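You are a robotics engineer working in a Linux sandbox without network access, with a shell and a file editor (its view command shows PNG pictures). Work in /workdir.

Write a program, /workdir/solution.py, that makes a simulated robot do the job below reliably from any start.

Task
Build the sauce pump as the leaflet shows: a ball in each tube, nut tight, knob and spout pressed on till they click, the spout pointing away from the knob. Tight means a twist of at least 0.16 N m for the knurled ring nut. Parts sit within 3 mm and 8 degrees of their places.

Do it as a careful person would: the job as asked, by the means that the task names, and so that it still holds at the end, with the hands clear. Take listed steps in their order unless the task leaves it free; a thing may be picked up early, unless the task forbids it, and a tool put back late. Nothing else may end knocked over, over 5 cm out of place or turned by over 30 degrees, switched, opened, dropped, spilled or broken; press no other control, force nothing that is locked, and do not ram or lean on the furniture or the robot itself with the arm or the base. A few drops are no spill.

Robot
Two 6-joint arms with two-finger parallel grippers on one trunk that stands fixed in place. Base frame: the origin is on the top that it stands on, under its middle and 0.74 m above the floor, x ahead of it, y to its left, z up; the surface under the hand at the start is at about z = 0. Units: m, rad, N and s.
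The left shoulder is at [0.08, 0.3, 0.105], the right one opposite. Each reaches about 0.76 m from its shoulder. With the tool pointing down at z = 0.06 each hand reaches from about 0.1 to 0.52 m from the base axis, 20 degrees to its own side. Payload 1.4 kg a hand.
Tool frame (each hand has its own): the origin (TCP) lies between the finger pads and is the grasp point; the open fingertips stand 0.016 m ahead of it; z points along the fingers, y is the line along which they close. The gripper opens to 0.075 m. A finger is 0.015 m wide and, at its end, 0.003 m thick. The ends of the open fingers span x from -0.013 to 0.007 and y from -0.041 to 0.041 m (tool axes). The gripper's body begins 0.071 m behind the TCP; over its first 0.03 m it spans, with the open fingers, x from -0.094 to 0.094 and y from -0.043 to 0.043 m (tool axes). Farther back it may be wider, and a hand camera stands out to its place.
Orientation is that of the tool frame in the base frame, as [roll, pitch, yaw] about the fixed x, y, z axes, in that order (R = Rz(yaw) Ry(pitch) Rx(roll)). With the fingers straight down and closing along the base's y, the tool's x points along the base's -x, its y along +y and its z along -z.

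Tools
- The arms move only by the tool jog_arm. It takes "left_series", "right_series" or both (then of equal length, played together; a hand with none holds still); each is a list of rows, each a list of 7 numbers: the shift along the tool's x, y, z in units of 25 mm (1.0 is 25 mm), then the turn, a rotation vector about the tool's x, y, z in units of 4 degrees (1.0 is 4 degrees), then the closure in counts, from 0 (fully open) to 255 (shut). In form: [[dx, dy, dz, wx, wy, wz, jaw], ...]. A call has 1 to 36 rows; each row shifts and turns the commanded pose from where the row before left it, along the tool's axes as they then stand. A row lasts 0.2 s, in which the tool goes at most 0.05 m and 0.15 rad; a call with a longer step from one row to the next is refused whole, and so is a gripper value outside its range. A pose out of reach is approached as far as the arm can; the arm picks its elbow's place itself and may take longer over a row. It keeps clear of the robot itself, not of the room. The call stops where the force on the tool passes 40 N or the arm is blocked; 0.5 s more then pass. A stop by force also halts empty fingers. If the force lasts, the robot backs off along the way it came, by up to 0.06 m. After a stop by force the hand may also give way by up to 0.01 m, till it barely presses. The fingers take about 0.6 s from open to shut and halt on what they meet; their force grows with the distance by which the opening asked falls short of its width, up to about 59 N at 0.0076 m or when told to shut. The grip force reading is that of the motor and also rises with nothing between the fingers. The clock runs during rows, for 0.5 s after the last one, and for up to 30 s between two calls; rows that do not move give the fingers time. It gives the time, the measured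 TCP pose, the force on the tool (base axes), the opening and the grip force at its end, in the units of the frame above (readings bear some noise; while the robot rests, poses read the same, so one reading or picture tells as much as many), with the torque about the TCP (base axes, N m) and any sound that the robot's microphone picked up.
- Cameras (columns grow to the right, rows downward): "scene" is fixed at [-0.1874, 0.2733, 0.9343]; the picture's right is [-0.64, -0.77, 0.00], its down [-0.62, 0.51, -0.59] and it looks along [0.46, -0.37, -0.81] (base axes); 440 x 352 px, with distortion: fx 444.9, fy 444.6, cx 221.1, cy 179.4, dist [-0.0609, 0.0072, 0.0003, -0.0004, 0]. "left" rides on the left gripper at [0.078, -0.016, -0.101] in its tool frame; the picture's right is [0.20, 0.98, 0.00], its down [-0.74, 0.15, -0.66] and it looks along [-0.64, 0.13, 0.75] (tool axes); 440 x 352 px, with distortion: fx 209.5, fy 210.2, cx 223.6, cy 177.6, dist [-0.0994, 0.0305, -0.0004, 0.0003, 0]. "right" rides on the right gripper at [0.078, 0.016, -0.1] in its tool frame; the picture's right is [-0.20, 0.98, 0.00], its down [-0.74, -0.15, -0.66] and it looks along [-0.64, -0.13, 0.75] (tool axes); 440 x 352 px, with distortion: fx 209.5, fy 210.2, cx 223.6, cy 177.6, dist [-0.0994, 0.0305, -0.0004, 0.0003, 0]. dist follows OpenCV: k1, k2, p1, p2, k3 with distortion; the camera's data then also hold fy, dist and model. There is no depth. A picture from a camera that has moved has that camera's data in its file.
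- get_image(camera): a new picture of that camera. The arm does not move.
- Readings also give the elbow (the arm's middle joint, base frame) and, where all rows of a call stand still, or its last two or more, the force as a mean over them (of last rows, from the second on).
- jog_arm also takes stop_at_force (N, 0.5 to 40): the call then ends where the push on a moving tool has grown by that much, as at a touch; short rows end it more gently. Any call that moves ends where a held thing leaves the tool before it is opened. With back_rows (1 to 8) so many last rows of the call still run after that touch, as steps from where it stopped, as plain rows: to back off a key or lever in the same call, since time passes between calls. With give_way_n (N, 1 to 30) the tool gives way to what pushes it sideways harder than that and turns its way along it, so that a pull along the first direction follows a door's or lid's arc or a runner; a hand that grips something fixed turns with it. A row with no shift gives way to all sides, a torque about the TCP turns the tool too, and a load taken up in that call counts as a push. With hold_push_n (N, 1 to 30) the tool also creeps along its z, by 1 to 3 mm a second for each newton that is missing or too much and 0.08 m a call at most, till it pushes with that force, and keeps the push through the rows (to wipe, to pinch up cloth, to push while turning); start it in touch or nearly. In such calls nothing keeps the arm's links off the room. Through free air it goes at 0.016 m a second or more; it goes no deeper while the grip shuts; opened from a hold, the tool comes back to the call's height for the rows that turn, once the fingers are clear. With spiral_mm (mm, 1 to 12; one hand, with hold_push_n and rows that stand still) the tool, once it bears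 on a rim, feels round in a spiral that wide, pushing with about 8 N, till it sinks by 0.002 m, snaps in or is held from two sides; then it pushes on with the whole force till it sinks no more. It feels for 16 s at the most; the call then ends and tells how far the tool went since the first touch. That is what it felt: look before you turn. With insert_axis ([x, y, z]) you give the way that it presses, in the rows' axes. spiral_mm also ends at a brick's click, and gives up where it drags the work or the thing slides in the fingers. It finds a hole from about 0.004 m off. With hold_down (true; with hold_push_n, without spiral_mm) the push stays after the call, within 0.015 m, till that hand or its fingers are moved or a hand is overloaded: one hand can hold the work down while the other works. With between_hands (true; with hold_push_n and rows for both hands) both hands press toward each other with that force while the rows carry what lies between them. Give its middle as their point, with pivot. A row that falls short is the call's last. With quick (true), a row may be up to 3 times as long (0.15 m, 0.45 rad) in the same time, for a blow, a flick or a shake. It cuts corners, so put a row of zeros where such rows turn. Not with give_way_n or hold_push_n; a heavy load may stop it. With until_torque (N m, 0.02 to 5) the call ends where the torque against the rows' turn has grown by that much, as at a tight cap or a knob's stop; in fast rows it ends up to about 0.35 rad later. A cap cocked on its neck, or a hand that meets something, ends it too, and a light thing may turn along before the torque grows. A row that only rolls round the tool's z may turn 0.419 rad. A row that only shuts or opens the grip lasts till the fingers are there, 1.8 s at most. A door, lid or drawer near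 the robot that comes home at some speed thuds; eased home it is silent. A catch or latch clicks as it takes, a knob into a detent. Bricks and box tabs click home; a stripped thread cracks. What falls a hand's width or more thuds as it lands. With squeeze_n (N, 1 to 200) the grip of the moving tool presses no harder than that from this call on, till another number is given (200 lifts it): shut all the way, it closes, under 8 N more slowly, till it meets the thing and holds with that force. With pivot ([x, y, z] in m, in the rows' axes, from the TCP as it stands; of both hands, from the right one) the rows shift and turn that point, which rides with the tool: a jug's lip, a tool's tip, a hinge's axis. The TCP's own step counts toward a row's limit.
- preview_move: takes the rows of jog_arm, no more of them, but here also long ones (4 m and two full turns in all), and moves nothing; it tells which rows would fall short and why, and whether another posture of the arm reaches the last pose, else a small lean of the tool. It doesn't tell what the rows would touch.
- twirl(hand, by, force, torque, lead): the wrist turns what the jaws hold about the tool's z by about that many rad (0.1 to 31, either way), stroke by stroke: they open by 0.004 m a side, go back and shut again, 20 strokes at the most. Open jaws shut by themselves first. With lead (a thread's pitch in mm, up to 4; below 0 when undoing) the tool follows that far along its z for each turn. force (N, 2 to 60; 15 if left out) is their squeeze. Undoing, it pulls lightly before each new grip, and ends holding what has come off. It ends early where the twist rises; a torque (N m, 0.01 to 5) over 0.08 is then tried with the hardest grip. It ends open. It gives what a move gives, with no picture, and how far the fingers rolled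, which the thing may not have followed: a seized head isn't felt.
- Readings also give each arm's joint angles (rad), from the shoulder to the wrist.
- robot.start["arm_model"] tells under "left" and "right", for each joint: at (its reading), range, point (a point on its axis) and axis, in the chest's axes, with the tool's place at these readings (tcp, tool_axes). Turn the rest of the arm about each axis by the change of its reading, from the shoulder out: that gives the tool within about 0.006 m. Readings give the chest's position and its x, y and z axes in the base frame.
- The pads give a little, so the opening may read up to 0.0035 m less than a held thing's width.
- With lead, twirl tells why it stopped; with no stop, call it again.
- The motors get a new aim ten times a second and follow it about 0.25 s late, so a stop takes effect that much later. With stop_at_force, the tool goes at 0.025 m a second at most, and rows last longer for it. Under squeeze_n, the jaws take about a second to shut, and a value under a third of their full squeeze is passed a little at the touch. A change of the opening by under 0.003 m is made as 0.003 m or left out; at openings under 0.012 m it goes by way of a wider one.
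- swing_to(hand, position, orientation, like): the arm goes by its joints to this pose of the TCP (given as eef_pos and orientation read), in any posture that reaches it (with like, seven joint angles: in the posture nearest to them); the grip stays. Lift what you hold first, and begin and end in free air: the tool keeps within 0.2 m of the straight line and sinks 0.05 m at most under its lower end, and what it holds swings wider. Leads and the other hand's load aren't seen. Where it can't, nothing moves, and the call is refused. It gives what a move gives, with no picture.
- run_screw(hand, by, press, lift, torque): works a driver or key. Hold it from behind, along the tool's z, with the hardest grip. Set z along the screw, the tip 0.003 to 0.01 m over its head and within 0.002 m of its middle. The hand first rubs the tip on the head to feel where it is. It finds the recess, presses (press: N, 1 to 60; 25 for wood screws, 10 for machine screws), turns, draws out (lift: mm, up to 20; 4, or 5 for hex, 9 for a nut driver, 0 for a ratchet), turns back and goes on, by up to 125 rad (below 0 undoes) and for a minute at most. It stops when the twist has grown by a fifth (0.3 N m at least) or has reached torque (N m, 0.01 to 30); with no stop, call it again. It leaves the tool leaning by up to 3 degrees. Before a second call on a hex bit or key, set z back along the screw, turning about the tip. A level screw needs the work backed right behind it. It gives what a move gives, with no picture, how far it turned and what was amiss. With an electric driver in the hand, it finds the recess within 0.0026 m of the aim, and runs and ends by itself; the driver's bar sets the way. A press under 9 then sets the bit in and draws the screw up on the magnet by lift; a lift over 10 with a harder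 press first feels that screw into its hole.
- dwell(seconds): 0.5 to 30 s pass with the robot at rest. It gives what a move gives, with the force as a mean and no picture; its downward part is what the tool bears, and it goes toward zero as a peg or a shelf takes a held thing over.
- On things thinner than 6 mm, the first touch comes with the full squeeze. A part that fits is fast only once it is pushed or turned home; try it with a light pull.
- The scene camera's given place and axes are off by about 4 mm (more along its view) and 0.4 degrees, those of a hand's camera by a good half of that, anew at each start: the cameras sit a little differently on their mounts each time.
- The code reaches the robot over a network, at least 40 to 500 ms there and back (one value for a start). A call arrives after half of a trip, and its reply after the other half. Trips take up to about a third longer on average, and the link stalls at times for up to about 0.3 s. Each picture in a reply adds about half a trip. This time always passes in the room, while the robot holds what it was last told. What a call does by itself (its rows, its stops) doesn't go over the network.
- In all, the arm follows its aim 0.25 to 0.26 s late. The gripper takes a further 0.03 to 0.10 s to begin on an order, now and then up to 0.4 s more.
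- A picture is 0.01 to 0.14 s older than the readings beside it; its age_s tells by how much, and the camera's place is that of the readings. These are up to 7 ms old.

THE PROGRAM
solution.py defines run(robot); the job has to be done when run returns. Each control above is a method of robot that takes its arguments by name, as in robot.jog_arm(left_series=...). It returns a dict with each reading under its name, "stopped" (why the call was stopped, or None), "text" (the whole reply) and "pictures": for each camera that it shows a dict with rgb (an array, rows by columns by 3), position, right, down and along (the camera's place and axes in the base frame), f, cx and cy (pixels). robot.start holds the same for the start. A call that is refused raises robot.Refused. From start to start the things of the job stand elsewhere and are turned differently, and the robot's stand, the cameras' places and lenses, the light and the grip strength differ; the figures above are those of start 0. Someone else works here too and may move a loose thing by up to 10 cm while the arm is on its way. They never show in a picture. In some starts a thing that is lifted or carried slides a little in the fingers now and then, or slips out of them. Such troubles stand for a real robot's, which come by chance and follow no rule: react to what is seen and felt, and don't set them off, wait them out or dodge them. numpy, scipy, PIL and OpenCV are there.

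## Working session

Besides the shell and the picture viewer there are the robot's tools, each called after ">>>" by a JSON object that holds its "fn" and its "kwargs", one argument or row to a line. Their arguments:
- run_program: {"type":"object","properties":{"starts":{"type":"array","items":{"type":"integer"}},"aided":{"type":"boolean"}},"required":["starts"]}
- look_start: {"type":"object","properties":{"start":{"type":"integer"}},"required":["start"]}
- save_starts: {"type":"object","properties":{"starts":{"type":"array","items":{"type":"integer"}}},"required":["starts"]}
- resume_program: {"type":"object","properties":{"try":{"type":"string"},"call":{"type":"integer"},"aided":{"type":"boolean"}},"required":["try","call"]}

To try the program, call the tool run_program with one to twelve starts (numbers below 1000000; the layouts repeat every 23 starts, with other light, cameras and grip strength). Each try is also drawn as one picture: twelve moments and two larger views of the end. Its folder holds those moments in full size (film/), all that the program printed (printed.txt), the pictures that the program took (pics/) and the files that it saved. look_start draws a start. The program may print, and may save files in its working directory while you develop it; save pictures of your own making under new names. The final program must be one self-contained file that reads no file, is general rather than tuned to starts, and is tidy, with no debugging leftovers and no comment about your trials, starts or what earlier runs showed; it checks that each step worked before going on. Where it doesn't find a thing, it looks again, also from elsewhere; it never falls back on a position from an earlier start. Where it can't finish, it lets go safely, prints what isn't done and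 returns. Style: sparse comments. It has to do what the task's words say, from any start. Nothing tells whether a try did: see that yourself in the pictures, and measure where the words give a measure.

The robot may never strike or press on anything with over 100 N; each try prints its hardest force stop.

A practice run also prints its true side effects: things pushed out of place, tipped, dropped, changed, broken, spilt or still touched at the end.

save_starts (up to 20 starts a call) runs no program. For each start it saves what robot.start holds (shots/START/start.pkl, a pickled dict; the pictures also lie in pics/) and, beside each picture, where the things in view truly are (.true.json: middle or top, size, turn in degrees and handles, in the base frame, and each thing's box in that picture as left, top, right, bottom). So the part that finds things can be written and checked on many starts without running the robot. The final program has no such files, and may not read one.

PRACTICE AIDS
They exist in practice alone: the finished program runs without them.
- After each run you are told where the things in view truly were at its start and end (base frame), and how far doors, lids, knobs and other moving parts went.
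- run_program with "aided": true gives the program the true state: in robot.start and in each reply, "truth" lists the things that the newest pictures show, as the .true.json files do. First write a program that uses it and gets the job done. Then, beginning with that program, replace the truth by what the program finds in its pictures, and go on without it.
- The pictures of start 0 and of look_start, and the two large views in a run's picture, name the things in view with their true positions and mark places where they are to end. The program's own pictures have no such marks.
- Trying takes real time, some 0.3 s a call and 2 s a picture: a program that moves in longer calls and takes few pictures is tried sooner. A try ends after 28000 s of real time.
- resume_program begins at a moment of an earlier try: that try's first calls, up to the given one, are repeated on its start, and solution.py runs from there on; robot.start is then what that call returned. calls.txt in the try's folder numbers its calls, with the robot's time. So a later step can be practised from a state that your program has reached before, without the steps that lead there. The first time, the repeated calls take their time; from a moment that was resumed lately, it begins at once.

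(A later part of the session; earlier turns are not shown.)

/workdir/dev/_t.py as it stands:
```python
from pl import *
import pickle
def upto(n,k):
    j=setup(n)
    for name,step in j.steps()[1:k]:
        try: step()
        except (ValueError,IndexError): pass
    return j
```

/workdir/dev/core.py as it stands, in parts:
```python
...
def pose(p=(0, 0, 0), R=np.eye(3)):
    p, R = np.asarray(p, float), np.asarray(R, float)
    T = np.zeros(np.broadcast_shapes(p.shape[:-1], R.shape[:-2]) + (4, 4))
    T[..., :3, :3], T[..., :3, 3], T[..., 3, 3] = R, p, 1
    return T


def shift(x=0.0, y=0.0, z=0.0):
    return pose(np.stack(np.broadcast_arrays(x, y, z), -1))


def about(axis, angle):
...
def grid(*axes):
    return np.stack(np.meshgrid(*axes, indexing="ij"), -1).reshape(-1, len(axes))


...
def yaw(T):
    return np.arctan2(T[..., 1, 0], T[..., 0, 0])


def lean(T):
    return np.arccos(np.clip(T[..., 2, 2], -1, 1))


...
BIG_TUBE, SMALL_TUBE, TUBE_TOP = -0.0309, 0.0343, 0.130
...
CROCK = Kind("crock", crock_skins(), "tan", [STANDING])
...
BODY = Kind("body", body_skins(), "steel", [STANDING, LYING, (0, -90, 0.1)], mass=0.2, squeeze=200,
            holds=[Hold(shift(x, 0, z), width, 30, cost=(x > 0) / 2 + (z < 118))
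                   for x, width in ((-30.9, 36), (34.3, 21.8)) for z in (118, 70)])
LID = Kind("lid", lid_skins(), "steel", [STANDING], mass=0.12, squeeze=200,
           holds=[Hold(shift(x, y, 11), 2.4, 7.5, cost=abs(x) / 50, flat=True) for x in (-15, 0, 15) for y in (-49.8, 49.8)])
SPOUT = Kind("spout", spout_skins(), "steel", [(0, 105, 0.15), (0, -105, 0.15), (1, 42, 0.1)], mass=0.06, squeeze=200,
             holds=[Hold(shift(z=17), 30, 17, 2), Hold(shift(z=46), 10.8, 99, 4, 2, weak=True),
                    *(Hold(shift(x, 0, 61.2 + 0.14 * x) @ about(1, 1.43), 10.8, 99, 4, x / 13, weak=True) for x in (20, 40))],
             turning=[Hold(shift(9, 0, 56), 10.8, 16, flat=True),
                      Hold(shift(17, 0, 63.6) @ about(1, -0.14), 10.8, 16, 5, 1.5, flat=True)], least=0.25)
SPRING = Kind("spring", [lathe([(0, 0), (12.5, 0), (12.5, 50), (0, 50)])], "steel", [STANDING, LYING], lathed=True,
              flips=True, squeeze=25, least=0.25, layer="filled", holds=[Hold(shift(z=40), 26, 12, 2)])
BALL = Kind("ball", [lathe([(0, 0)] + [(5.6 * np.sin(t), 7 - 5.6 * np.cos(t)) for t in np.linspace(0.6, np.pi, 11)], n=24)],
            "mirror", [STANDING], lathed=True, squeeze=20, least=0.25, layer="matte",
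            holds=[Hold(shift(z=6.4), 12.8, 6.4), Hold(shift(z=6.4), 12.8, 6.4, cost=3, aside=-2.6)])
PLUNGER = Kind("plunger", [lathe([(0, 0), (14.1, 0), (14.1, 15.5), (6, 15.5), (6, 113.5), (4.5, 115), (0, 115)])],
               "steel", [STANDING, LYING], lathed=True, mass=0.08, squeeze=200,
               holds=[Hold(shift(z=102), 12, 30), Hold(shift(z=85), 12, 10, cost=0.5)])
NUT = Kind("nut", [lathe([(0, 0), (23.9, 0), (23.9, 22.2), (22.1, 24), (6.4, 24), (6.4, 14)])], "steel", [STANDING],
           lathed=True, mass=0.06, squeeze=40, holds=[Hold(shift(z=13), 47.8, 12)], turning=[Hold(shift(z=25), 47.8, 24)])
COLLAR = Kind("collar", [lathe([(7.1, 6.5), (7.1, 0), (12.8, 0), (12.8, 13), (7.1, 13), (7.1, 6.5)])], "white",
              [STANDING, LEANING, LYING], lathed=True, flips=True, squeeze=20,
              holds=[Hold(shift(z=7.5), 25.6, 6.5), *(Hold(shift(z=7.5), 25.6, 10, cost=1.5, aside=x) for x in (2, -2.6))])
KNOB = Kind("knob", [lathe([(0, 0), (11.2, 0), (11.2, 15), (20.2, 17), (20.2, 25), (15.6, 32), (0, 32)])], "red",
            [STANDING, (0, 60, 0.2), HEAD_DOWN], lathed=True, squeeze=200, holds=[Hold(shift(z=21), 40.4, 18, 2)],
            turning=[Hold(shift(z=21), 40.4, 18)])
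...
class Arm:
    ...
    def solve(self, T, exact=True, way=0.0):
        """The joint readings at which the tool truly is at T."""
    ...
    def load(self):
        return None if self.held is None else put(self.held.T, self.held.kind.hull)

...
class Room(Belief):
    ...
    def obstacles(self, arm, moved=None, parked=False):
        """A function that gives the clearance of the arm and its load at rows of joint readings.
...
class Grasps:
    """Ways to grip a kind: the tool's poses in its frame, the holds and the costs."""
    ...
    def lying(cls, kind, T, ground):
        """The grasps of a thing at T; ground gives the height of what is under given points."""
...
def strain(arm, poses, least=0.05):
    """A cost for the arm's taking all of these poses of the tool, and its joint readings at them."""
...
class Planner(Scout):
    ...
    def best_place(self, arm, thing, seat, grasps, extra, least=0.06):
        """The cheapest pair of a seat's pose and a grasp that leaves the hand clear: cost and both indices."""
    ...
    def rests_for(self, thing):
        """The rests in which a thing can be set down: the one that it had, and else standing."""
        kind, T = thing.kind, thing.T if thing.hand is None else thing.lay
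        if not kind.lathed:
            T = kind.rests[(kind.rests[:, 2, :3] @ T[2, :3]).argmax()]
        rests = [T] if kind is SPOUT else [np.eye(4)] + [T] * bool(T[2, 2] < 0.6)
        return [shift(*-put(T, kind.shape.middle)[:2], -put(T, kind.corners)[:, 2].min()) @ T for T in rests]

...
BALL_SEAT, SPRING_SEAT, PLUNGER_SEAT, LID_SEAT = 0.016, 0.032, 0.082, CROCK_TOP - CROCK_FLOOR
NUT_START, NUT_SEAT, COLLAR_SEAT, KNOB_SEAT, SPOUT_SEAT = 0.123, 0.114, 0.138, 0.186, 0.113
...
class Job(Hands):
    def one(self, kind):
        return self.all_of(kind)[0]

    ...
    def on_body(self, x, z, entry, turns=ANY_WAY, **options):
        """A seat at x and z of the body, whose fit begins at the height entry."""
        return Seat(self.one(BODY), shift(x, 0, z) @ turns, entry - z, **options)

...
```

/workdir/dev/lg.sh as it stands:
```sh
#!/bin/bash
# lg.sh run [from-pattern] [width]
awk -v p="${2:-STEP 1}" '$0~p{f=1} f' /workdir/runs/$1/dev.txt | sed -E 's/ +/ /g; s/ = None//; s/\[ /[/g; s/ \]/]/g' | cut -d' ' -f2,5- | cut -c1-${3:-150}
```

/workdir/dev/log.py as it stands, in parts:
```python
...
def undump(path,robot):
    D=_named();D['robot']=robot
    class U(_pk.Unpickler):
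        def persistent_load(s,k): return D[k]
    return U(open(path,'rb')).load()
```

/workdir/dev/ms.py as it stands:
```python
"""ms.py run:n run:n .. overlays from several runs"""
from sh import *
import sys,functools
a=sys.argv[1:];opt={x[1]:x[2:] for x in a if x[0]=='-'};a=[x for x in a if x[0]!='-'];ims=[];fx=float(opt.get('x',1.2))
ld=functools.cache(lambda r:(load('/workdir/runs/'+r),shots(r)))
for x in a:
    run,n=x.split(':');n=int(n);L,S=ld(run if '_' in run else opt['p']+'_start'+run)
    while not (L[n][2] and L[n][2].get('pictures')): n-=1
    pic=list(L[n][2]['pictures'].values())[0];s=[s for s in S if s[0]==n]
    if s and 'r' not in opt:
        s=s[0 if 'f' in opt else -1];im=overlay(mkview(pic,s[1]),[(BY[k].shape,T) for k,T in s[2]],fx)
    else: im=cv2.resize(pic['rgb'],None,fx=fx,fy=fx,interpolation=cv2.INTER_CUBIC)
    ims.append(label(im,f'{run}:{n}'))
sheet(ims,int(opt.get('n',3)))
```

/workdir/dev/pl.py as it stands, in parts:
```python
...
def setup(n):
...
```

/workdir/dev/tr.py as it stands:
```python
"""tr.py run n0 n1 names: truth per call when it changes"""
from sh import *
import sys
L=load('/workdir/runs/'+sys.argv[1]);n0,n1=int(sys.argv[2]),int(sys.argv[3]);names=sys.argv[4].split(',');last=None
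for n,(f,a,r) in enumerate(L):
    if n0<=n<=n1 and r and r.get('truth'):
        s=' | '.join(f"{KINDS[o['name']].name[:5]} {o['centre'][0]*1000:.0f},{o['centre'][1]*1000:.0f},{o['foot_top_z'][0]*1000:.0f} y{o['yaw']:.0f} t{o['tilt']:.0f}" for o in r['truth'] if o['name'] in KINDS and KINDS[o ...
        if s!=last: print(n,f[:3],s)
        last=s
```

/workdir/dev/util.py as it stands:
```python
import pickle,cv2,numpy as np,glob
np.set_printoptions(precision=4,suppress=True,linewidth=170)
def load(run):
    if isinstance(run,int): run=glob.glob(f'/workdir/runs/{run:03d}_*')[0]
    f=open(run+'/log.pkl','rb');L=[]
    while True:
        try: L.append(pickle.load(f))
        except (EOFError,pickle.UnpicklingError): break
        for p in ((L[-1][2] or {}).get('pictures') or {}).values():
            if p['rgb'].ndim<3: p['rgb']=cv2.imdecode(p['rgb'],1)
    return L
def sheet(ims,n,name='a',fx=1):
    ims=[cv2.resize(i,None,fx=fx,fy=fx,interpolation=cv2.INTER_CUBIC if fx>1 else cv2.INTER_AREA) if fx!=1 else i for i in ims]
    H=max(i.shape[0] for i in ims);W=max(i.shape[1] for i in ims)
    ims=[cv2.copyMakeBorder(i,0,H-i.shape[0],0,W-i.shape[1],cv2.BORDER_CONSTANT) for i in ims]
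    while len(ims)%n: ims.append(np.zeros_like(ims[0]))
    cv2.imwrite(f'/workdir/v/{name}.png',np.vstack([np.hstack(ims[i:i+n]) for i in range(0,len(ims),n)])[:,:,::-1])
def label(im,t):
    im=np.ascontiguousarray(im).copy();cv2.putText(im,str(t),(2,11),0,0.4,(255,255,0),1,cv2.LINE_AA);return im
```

```bash
cd /workdir && cat > dev/pro.py <<'E'
from _t import *
def prospect(j,T):
    for kind,x,z in ((BODY,0,0),(LID,0,LID_SEAT),(NUT,BIG_TUBE,NUT_SEAT),(PLUNGER,BIG_TUBE,PLUNGER_SEAT),(KNOB,BIG_TUBE,KNOB_SEAT)): j.one(kind).T=T@shift(x,0,z)
    sp=j.one(SPOUT);turns=np.radians(np.arange(-130,131,10))
    seat=j.on_body(SMALL_TUBE, SPOUT_SEAT + 0.001, TUBE_TOP, about(2, turns), cost=0.3 * abs(turns))
    g=Grasps.lying(SPOUT,j.rests_for(sp)[0],lambda P:0*P[...,2])
    return [round(float(j.best_place(a,sp,seat,g,g.cost)[0]),1) for a in j.arms]
if __name__=='__main__':
  rng=np.random.default_rng(int(sys.argv[1]))
  for n in map(int,sys.argv[2:]):
    j=setup(n);c=j.one(CROCK);T0=c.T;out=[]
    j.things=[t for t in j.things if t.kind not in (COLLAR,BALL,SPRING)]
    for k in range(4):
        a=rng.uniform(0,7);d=rng.uniform(.05,.1)*(k>0);c.T=shift(d*np.cos(a),d*np.sin(a))@T0
        out.append(f"{c.T[:2,3].round(2)}:"+'/'.join(str(min(prospect(j,c.T@shift(z=.008)@about(2,t)))) for t in (0,np.pi)))
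    print(n,round(np.degrees(yaw(T0))),round(np.degrees(lean(j.one(SPOUT).T))),' '.join(out),flush=True)
E
(dev/py pro.py 0 $(seq 0 11) > /tmp/a & dev/py pro.py 1 $(seq 12 22) > /tmp/b; wait); cat /tmp/a /tmp/b
```

```text
0 -75 89 [ 0.36 -0.1 ]:4.1/4.1 [ 0.41 -0.08]:4.2/4.0 [ 0.44 -0.15]:5.8/3.9 [ 0.32 -0.18]:4.5/4.1
1 50 106 [ 0.19 -0.1 ]:3.7/4.6 [ 0.23 -0.13]:3.8/4.1 [ 0.24 -0.12]:3.8/4.2 [ 0.21 -0.16]:3.7/6.9
2 -137 106 [0.49 0.14]:3.8/4.2 [0.46 0.2 ]:3.7/4.4 [0.55 0.15]:3.8/4.3 [0.49 0.06]:4.3/4.0
3 -69 45 [ 0.32 -0.09]:2.2/1.4 [ 0.4  -0.02]:2.4/1.8 [ 0.33 -0.17]:1.7/1.4 [ 0.33 -0.16]:1.8/1.4
4 -93 89 [ 0.34 -0.09]:3.7/4.1 [ 0.28 -0.13]:3.7/4.1 [ 0.25 -0.12]:3.7/4.2 [ 0.4  -0.07]:3.7/4.0
5 -60 96 [ 0.35 -0.18]:4.6/4.1 [ 0.32 -0.24]:inf/4.2 [ 0.27 -0.15]:4.6/4.0 [ 0.35 -0.1 ]:4.7/4.0
6 -28 112 [ 0.14 -0.14]:4.5/6.1 [ 0.19 -0.18]:4.6/4.3 [ 0.19 -0.15]:4.7/4.2 [ 0.1 -0.1]:4.4/8.2
7 -137 106 [ 0.3  -0.12]:4.1/3.9 [ 0.3  -0.07]:4.5/3.9 [ 0.25 -0.1 ]:4.2/3.9 [ 0.37 -0.08]:4.5/3.9
8 -75 91 [ 0.36 -0.1 ]:4.1/4.1 [ 0.38 -0.  ]:3.8/4.2 [ 0.31 -0.07]:3.6/4.2 [ 0.33 -0.19]:4.6/4.1
9 179 37 [ 0.23 -0.12]:1.8/1.3 [ 0.16 -0.14]:2.3/1.4 [ 0.19 -0.21]:2.7/2.3 [ 0.3  -0.09]:1.8/1.3
10 -60 45 [ 0.36 -0.1 ]:2.5/1.7 [ 0.28 -0.14]:1.5/1.4 [ 0.27 -0.08]:1.9/1.3 [ 0.38 -0.19]:1.5/2.2
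11 134 106 [ 0.31 -0.12]:4.1/4.6 [ 0.4 -0.1]:3.9/4.7 [ 0.4  -0.11]:4.0/4.7 [ 0.39 -0.06]:3.9/4.6
12 -75 106 [ 0.36 -0.17]:4.9/4.1 [ 0.41 -0.09]:4.2/4.0 [ 0.32 -0.11]:4.1/4.2 [ 0.42 -0.2 ]:4.5/3.9
13 48 106 [ 0.26 -0.07]:4.0/4.6 [ 0.3  -0.13]:3.9/4.1 [ 0.2 -0. ]:3.7/4.4 [ 0.22 -0.01]:4.0/4.5
14 136 106 [ 0.3  -0.13]:4.1/4.5 [ 0.31 -0.07]:4.0/4.6 [ 0.33 -0.18]:3.9/7.2 [ 0.2  -0.15]:4.3/5.5
15 47 97 [ 0.18 -0.09]:3.7/4.7 [ 0.13 -0.12]:3.8/inf [0.22 0.  ]:4.0/4.4 [ 0.13 -0.11]:3.7/inf
16 -93 89 [ 0.18 -0.14]:inf/4.2 [ 0.14 -0.22]:inf/4.2 [ 0.25 -0.12]:3.7/4.2 [ 0.13 -0.14]:inf/4.3
17 58 97 [ 0.3  -0.09]:3.8/4.2 [ 0.26 -0.14]:3.8/4.4 [ 0.37 -0.12]:3.9/4.1 [ 0.22 -0.12]:4.0/4.3
18 -137 110 [ 0.25 -0.15]:4.1/3.9 [ 0.25 -0.24]:7.7/4.0 [ 0.27 -0.07]:4.5/3.9 [ 0.26 -0.1 ]:4.2/3.9
19 -58 113 [ 0.17 -0.03]:3.6/4.6 [ 0.24 -0.04]:3.8/4.3 [0.15 0.02]:3.7/4.1 [ 0.16 -0.11]:6.2/4.5
20 132 106 [ 0.3  -0.05]:4.0/4.6 [0.3  0.03]:4.0/4.2 [ 0.37 -0.11]:4.0/4.6 [0.33 0.01]:3.9/5.7Traceback (most recent call last):
  File "/workdir/dev/pro.py", line 15, in <module>
    out.append(f"{c.T[:2,3].round(2)}:"+'/'.join(str(min(prospect(j,c.T@shift(z=.008)@about(2,t)))) for t in (0,np.pi)))
                                        ~~~~~~~~^^^^^^^^^^^^^^^^^^^^^^^^^^^^^^^^^^^^^^^^^^^^^^^^^^^^^^^^^^^^^^^^^^^^^^^
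  File "/workdir/dev/pro.py", line 15, in <genexpr>
    out.append(f"{c.T[:2,3].round(2)}:"+'/'.join(str(min(prospect(j,c.T@shift(z=.008)@about(2,t)))) for t in (0,np.pi)))
                                                         ~~~~~~~~^^^^^^^^^^^^^^^^^^^^^^^^^^^^^^^^
  File "/workdir/dev/pro.py", line 3, in prospect
    for kind,x,z in ((BODY,0,0),(LID,0,LID_SEAT),(NUT,BIG_TUBE,NUT_SEAT),(PLUNGER,BIG_TUBE,PLUNGER_SEAT),(KNOB,BIG_TUBE,KNOB_SEAT)): j.one(kind).T=T@shift(x,0,z)
                                                                                                                                     ~~~~~^^^^^^
  File "/workdir/dev/core.py", line 2181, in one
    return self.all_of(kind)[0]
           ~~~~~~~~~~~~~~~~~^^^
IndexError: list index out of range
```

```bash
cd /workdir && dev/lg.sh 030_start117 "STEP 6" 150 | head -42; dev/py tr.py 030_start117 0 600 lid | head -30; dev/lg.sh 030_start25 "STEP 6" 150 | head -40;  dev/py tr.py 030_start25 0 600 lid | head
```

```text
233 ==== STEP 6 lid
233 > draw_near lid
235 REFIT lid 0.56>0.74 [1.6 -1.1 -0. 0. 0. -0.1]
235 look left lid = True lid+56/1.4mm P0
238 reach T[748.1 235. 20.1]l130y-99 0.002 miss [-0.9 -0.4 -0.5] bias [1. -14. 12. -3. -2. 1.]
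239 look left lid = True lid+66/0.6mm P0
242 look left lid-6 P0
242 > locate lid . (. 0.130)
242 best_guess lid . lid (. 0.130) = (0.221 0.544 T[826.8 195.1 -2.1]l0y119 0)
242 > draw_near lid
244 look left lid = True lid+78/3.0mm P0
248 reach T[749.6 234.4 20.6]l130y-98 0.002 miss [-0.4 -0.2 -4.1] bias [3. -20. 22. -8. -1. 0.]
249 look left lid = True lid+75/0.7mm P0
250 reach T[750. 234.2 20.6]l130y-98 0.002 miss [1.1 0.3 -1.3] bias [3. -20. 22. -8. -1. 0.]
251 look left lid = True lid+77/0.9mm P0
254 look left lid-5 P0
254 > locate lid . (. 0.130)
254 best_guess lid . lid (. 0.130) = (0.214 0.520 T[826.1 194.1 -1.1]l0y119 0)
254 > draw_near lid
256 look left lid = True lid+75/1.8mm P0
260 reach T[750.1 233. 20.6]l130y-98 0.002 miss [0.3 -0.8 3.7] bias [4. -17. 26. -8. 1. 4.]
261 look left lid = True lid+73/1.3mm P0
262 reach T[750.5 233.1 20.6]l130y-98 0.002 miss [1. 1. 0.5] bias [4. -17. 26. -8. 1. 4.]
263 look left lid = True lid+72/1.3mm P0
266 look left lid-4 P0
266 > locate lid . (. 0.130)
266 best_guess lid . lid (. 0.130) = (0.212 0.552 T[829.2 192.7 -1.5]l0y120 0)
266 > draw_near lid
268 look left lid = True lid+76/3.1mm P0
271 reach T[751.3 230.7 20.6]l130y-98 0.002 miss [-1.1 -0.3 -0.9] bias [2. -15. 15. -4. -1. 5.]
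272 look left lid = True lid+72/2.0mm P0
275 look left lid-6 P0
275 > locate lid . (. 0.130)
275 best_guess lid . lid (. 0.130) = (0.207 0.514 T[829.8 192.2 -1.3]l0y120 0)
275 !! plan no hand can take the lid to its place
275 TROUBLE no hand can take the lid to its place
275 > look_over lid T[829.8 192.2 0.]l0y120
278 look left lid = True croc+57 body+50 lid+58/4.9mm P55
278 look_over lid T[829.8 192.2 0.]l0y120 = True
278 > draw_near lid
280 look left lid = True lid+69/3.0mm P0
284 reach T[750.6 227.1 19.3]l135y67 0.002 miss [-1.4 -0.1 2.6] bias [5. -17. 33. -16. -1. 4.]
0 sta lid 824,197,0 y120 t0
236 jog lid 824,196,0 y120 t0
237 jog lid 825,196,0 y120 t0
240 jog lid 824,196,0 y120 t0
245 jog lid 825,196,0 y120 t0
247 jog lid 826,196,0 y120 t0
259 jog lid 827,195,0 y120 t0
260 jog lid 827,195,0 y121 t0
271 jog lid 828,195,0 y121 t0
281 jog lid 830,193,0 y121 t0
282 jog lid 832,192,0 y121 t0
283 jog lid 834,191,0 y121 t0
284 jog lid 836,190,0 y121 t0
289 jog lid 837,189,0 y121 t0
292 jog lid 841,188,0 y121 t0
293 jog lid 842,188,0 y121 t0
294 jog lid 843,188,0 y121 t0
302 jog lid 844,187,0 y122 t0
311 jog lid 845,187,0 y122 t0
313 jog lid 846,186,0 y122 t0
314 jog lid 847,186,0 y122 t0
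316 jog lid 847,185,0 y122 t0
320 jog lid 848,185,0 y122 t0
330 jog lid 849,185,0 y122 t0
331 jog lid 849,184,0 y122 t0
334 jog lid 850,184,0 y122 t0
341 jog lid 851,183,0 y122 t0
351 jog lid 852,183,0 y122 t0
362 jog lid 847,185,0 y121 t0
370 jog lid 848,184,0 y121 t0
275 ==== STEP 6 lid
275 > draw_near lid
277 look left lid = True lid+61/1.4mm P0
280 reach T[745.8 235.1 20.2]l130y-99 0.002 miss [0.7 0. -0.4] bias [-2. 13. -33. 36. -1. 5.]
281 look left lid = True lid+60/1.1mm P0
284 look left lid-4 P0
284 > locate lid . (. 0.130)
284 best_guess lid . lid (. 0.130) = (0.243 0.476 T[825.7 194.4 -1.7]l0y118 0)
284 > look_over lid T[825.7 194.4 -1.7]l0y118
287 look left lid = False lid-3/1.5mm P0
287 look_over lid T[825.7 194.4 -1.7]l0y118 = False
287 best_guess lid . lid (. 0.130) = (0.437 0.462 T[823.5 193.7 -1.4]l0y119 0)
287 > draw_near lid
290 look left lid = True lid+67/2.2mm P0
292 reach T[747.8 233.4 20.6]l130y-98 0.002 miss [1.2 0. 0.2] bias [-2. 13. -32. 23. -2. 8.]
293 look left lid = True lid+68/0.8mm P0
296 look left lid-6 P0
296 > locate lid . (. 0.130)
296 best_guess lid . lid (. 0.130) = (0.251 0.431 T[826.2 194.8 -1.3]l0y120 0)
296 > look_over lid T[826.2 194.8 -1.3]l0y120
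299 look left lid = False croc+52 body+57 plun+46 lid-2/0.7mm P54
299 look_over lid T[826.2 194.8 -1.3]l0y120 = False
299 best_guess lid . lid (. 0.130) = (0.386 0.405 T[825.2 195.4 -2.1]l0y119 0)
299 > draw_near lid
302 look left lid = True lid+66/2.6mm P0
304 reach T[747.9 233.9 20.6]l130y-98 0.002 miss [0.8 -0.3 -0.5] bias [-1. 5. -19. 17. -1. 4.]
305 look left lid = True lid+69/0.7mm P0
309 reach T[748.3 233.9 20.6]l130y-98 0.002 miss [1.4 0.8 1.1] bias [0. 3. -6. 10. -0. 7.]
310 look left lid = True lid+68/0.5mm P0
313 look left lid-5 P0
313 > locate lid . (. 0.130)
313 best_guess lid . lid (. 0.130) = (0.209 0.448 T[828.6 193.7 -1.5]l0y120 0)
313 > look_over lid T[828.6 193.7 -1.5]l0y120
315 look left lid = False croc+72 nut+48 lid-1/0.4mm P72
315 look_over lid T[828.6 193.7 -1.5]l0y120 = False
315 best_guess lid . lid (. 0.130) = (0.315 0.354 T[827.6 193.1 -0.9]l0y119 0)
315 > draw_near lid
317 look left lid = True lid+65/3.9mm P0
318 reach T[749. 233.1 20.6]l130y-99 0.002 miss [-0.3 1.3 -0.9] bias [0. 1. -2. 3. -0. 2.]
319 look left lid = True lid+68/1.2mm P0
0 sta lid 824,197,0 y120 t0
279 jog lid 825,196,0 y120 t0
330 jog lid 826,195,0 y120 t0
331 jog lid 829,194,0 y121 t0
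333 jog lid 830,192,0 y121 t0
335 jog lid 831,192,0 y122 t0
336 jog lid 833,191,0 y122 t0
337 jog lid 835,190,0 y123 t0
338 jog lid 836,189,0 y123 t0
340 jog lid 835,189,0 y123 t0
```

```bash
cd /workdir && dev/lg.sh 030_start117 "STEP 1" 150 | head -24;  dev/lg.sh 030_start25 "STEP 1" 150 | head -14
```

```text
38 ==== STEP 1 body in the crock
40 plan body seat = (left T[34.6 -1.2 116.4]l128y-75 . 0.042 seat 0) T[34.6 -1.2 116.4]l128y-75
40 > pick left body T[34.6 -1.2 116.4]l128y-75 . 0.042
42 look left body = True lid+46 plun+53 body+54/1.3mm P0
43 reach T[662.7 373.1 129.8]l128y-179 0.002 miss [0.2 -0.6 1.7] bias [0. 0. 0. 0. 0. 0.]
44 look left body = True lid+49 body+58/0.5mm P0
47 reach T[680.2 373.6 116.4]l127y-179 0.001 miss [0.1 0.7 1.1] bias [-1. -2. -1. -1. -1. -0.]
48 look left body = True lid+51 body+60/0.3mm P0
49 set_jaw 0 200 w 21.6
51 look left body = True lid+48 body+61/1.2mm P0 held T[84.3 34.3 78.8]l128y-80
51 plan body seat = (left T[34.5 -1.1 115.3]l128y-74 . 0.000 seat 0) T[34.5 -1.1 115.3]l128y-74
51 > lower left seat 0
53 look left body = True leaf+84 croc+78 lid+42 plun+45 body+61/1.7mm P78 held T[85.5 33.7 77.7]l127y-80
57 reach T[464.7 119.4 231.6]l127y148 0.002 miss [1.4 0.9 0.6] bias [2. -19. -8. -39. 6. -6.]
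58 look left body = True leaf+93 croc+81 lid+47 plun+55 body+63/0.2mm P81 held T[85.5 33.6 77.8]l127y-81
59 !! reach the left hand meets something
59 TROUBLE the left hand meets something
62 look left body = True croc+56 lid+55 plun+49 nut+53 coll+81 body+58/0.5mm P56 held T[85.9 33.4 77.5]l127y-81
62 plan body seat = (left T[34.4 -1. 115.4]l127y-75 . 0.000 seat 0) T[34.4 -1. 115.4]l127y-75
62 > lower left seat 0
64 look left body = True leaf+92 croc+75 lid+41 plun+56 body+66/0.1mm P75 held T[85.9 33.3 77.4]l127y-81
67 reach T[464.8 119.4 231.6]l127y148 0.002 miss [0.1 0.1 1.5] bias [-2. -14. -10. -38. -2. -8.]
68 look left body = True leaf+94 croc+82 lid+50 plun+60 body+64/0.1mm P82 held T[86. 33.3 77.4]l127y-81
70 !! reach the left hand meets something
38 ==== STEP 1 body in the crock
40 plan body seat = (left T[34.3 -1.2 116.4]l128y-90 . 0.042 seat 1) T[34.3 -1.2 116.4]l128y-90
40 > pick left body T[34.3 -1.2 116.4]l128y-90 . 0.042
42 look left body = True lid+43 plun+56 body+55/1.3mm P0
46 reach T[663.3 376.2 129.7]l128y166 0.002 miss [1.4 -0.4 6.6] bias [0. -5. 2. 1. -1. 8.]
47 look left body = True lid+41 plun+56 body+48/0.5mm P0
51 reach T[663.4 376.3 129.7]l128y166 0.002 miss [1.4 0.2 1.6] bias [1. -1. 5. 3. 1. 9.]
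52 look left body = True lid+44 plun+53 body+52/0.2mm P0
56 reach T[680.4 372.1 116.3]l128y166 0.001 miss [0.8 -0.9 3.] bias [-4. -4. 1. 4. -2. 6.]
57 look left body = True lid+44 body+51/0.2mm P0
61 reach T[680.4 372.1 116.3]l128y166 0.001 miss [-1.1 -2. -0.3] bias [-4. -1. 5. -0. -5. 6.]
62 look left body = True lid+43 body+51/0.6mm P0
66 reach T[680.5 372.1 116.3]l128y166 0.001 miss [-0.2 0.2 -3.1] bias [-1. -4. -10. 8. -4. 5.]
67 look left body = True lid+45 body+48/0.3mm P0
```

```bash
cd /workdir && dev/py - <<'E'
from rp import *
j=undump('/workdir/runs/030_start117/state6.pkl',None)
lid=j.one(LID);print(lid.T.round(3));arm=j.arms[0]
a=grid([-.036,.036],[-.0498,.0498],np.radians(np.arange(-50,51,10)),np.radians(np.arange(-30,31,10)),np.radians(np.arange(-70,71,5)),[0,np.pi],[0.0,0.005,.01])
G=pose(np.c_[a[:,:2],np.full(len(a),.011)])@about(2,a[:,2])@about(0,a[:,3])@about(1,np.pi+a[:,4])@about(2,a[:,5])@shift(z=-a[:,6])
W=lid.T@G
c,q=strain(arm,[W,W@shift(z=-.025)])
i=np.flatnonzero(np.isfinite(c));print(len(i))
cl=j.obstacles(arm,{},parked=True)
room=np.max([np.minimum(cl(arm.solve(W[i]),o,tips=.004),cl(arm.solve(W[i]@shift(z=-.025)),o)) for o in (.02,.03,.045,.06)],0)
mis=np.degrees(np.arccos(abs(G[i,1,1])))
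for k in np.argsort(mis):
    if room[k]>.002: print(a[i[k],:2],np.degrees(a[i[k],2:6]).round(),a[i[k],6],round(mis[k]),round(c[i[k]],1),round(room[k],4),q[0,i[k]].round(2))
E
```

```text
[[-0.488 -0.873 -0.005  0.822]
 [ 0.873 -0.488 -0.     0.197]
 [-0.002 -0.005  1.    -0.   ]
 [ 0.     0.     0.     1.   ]]
315
```

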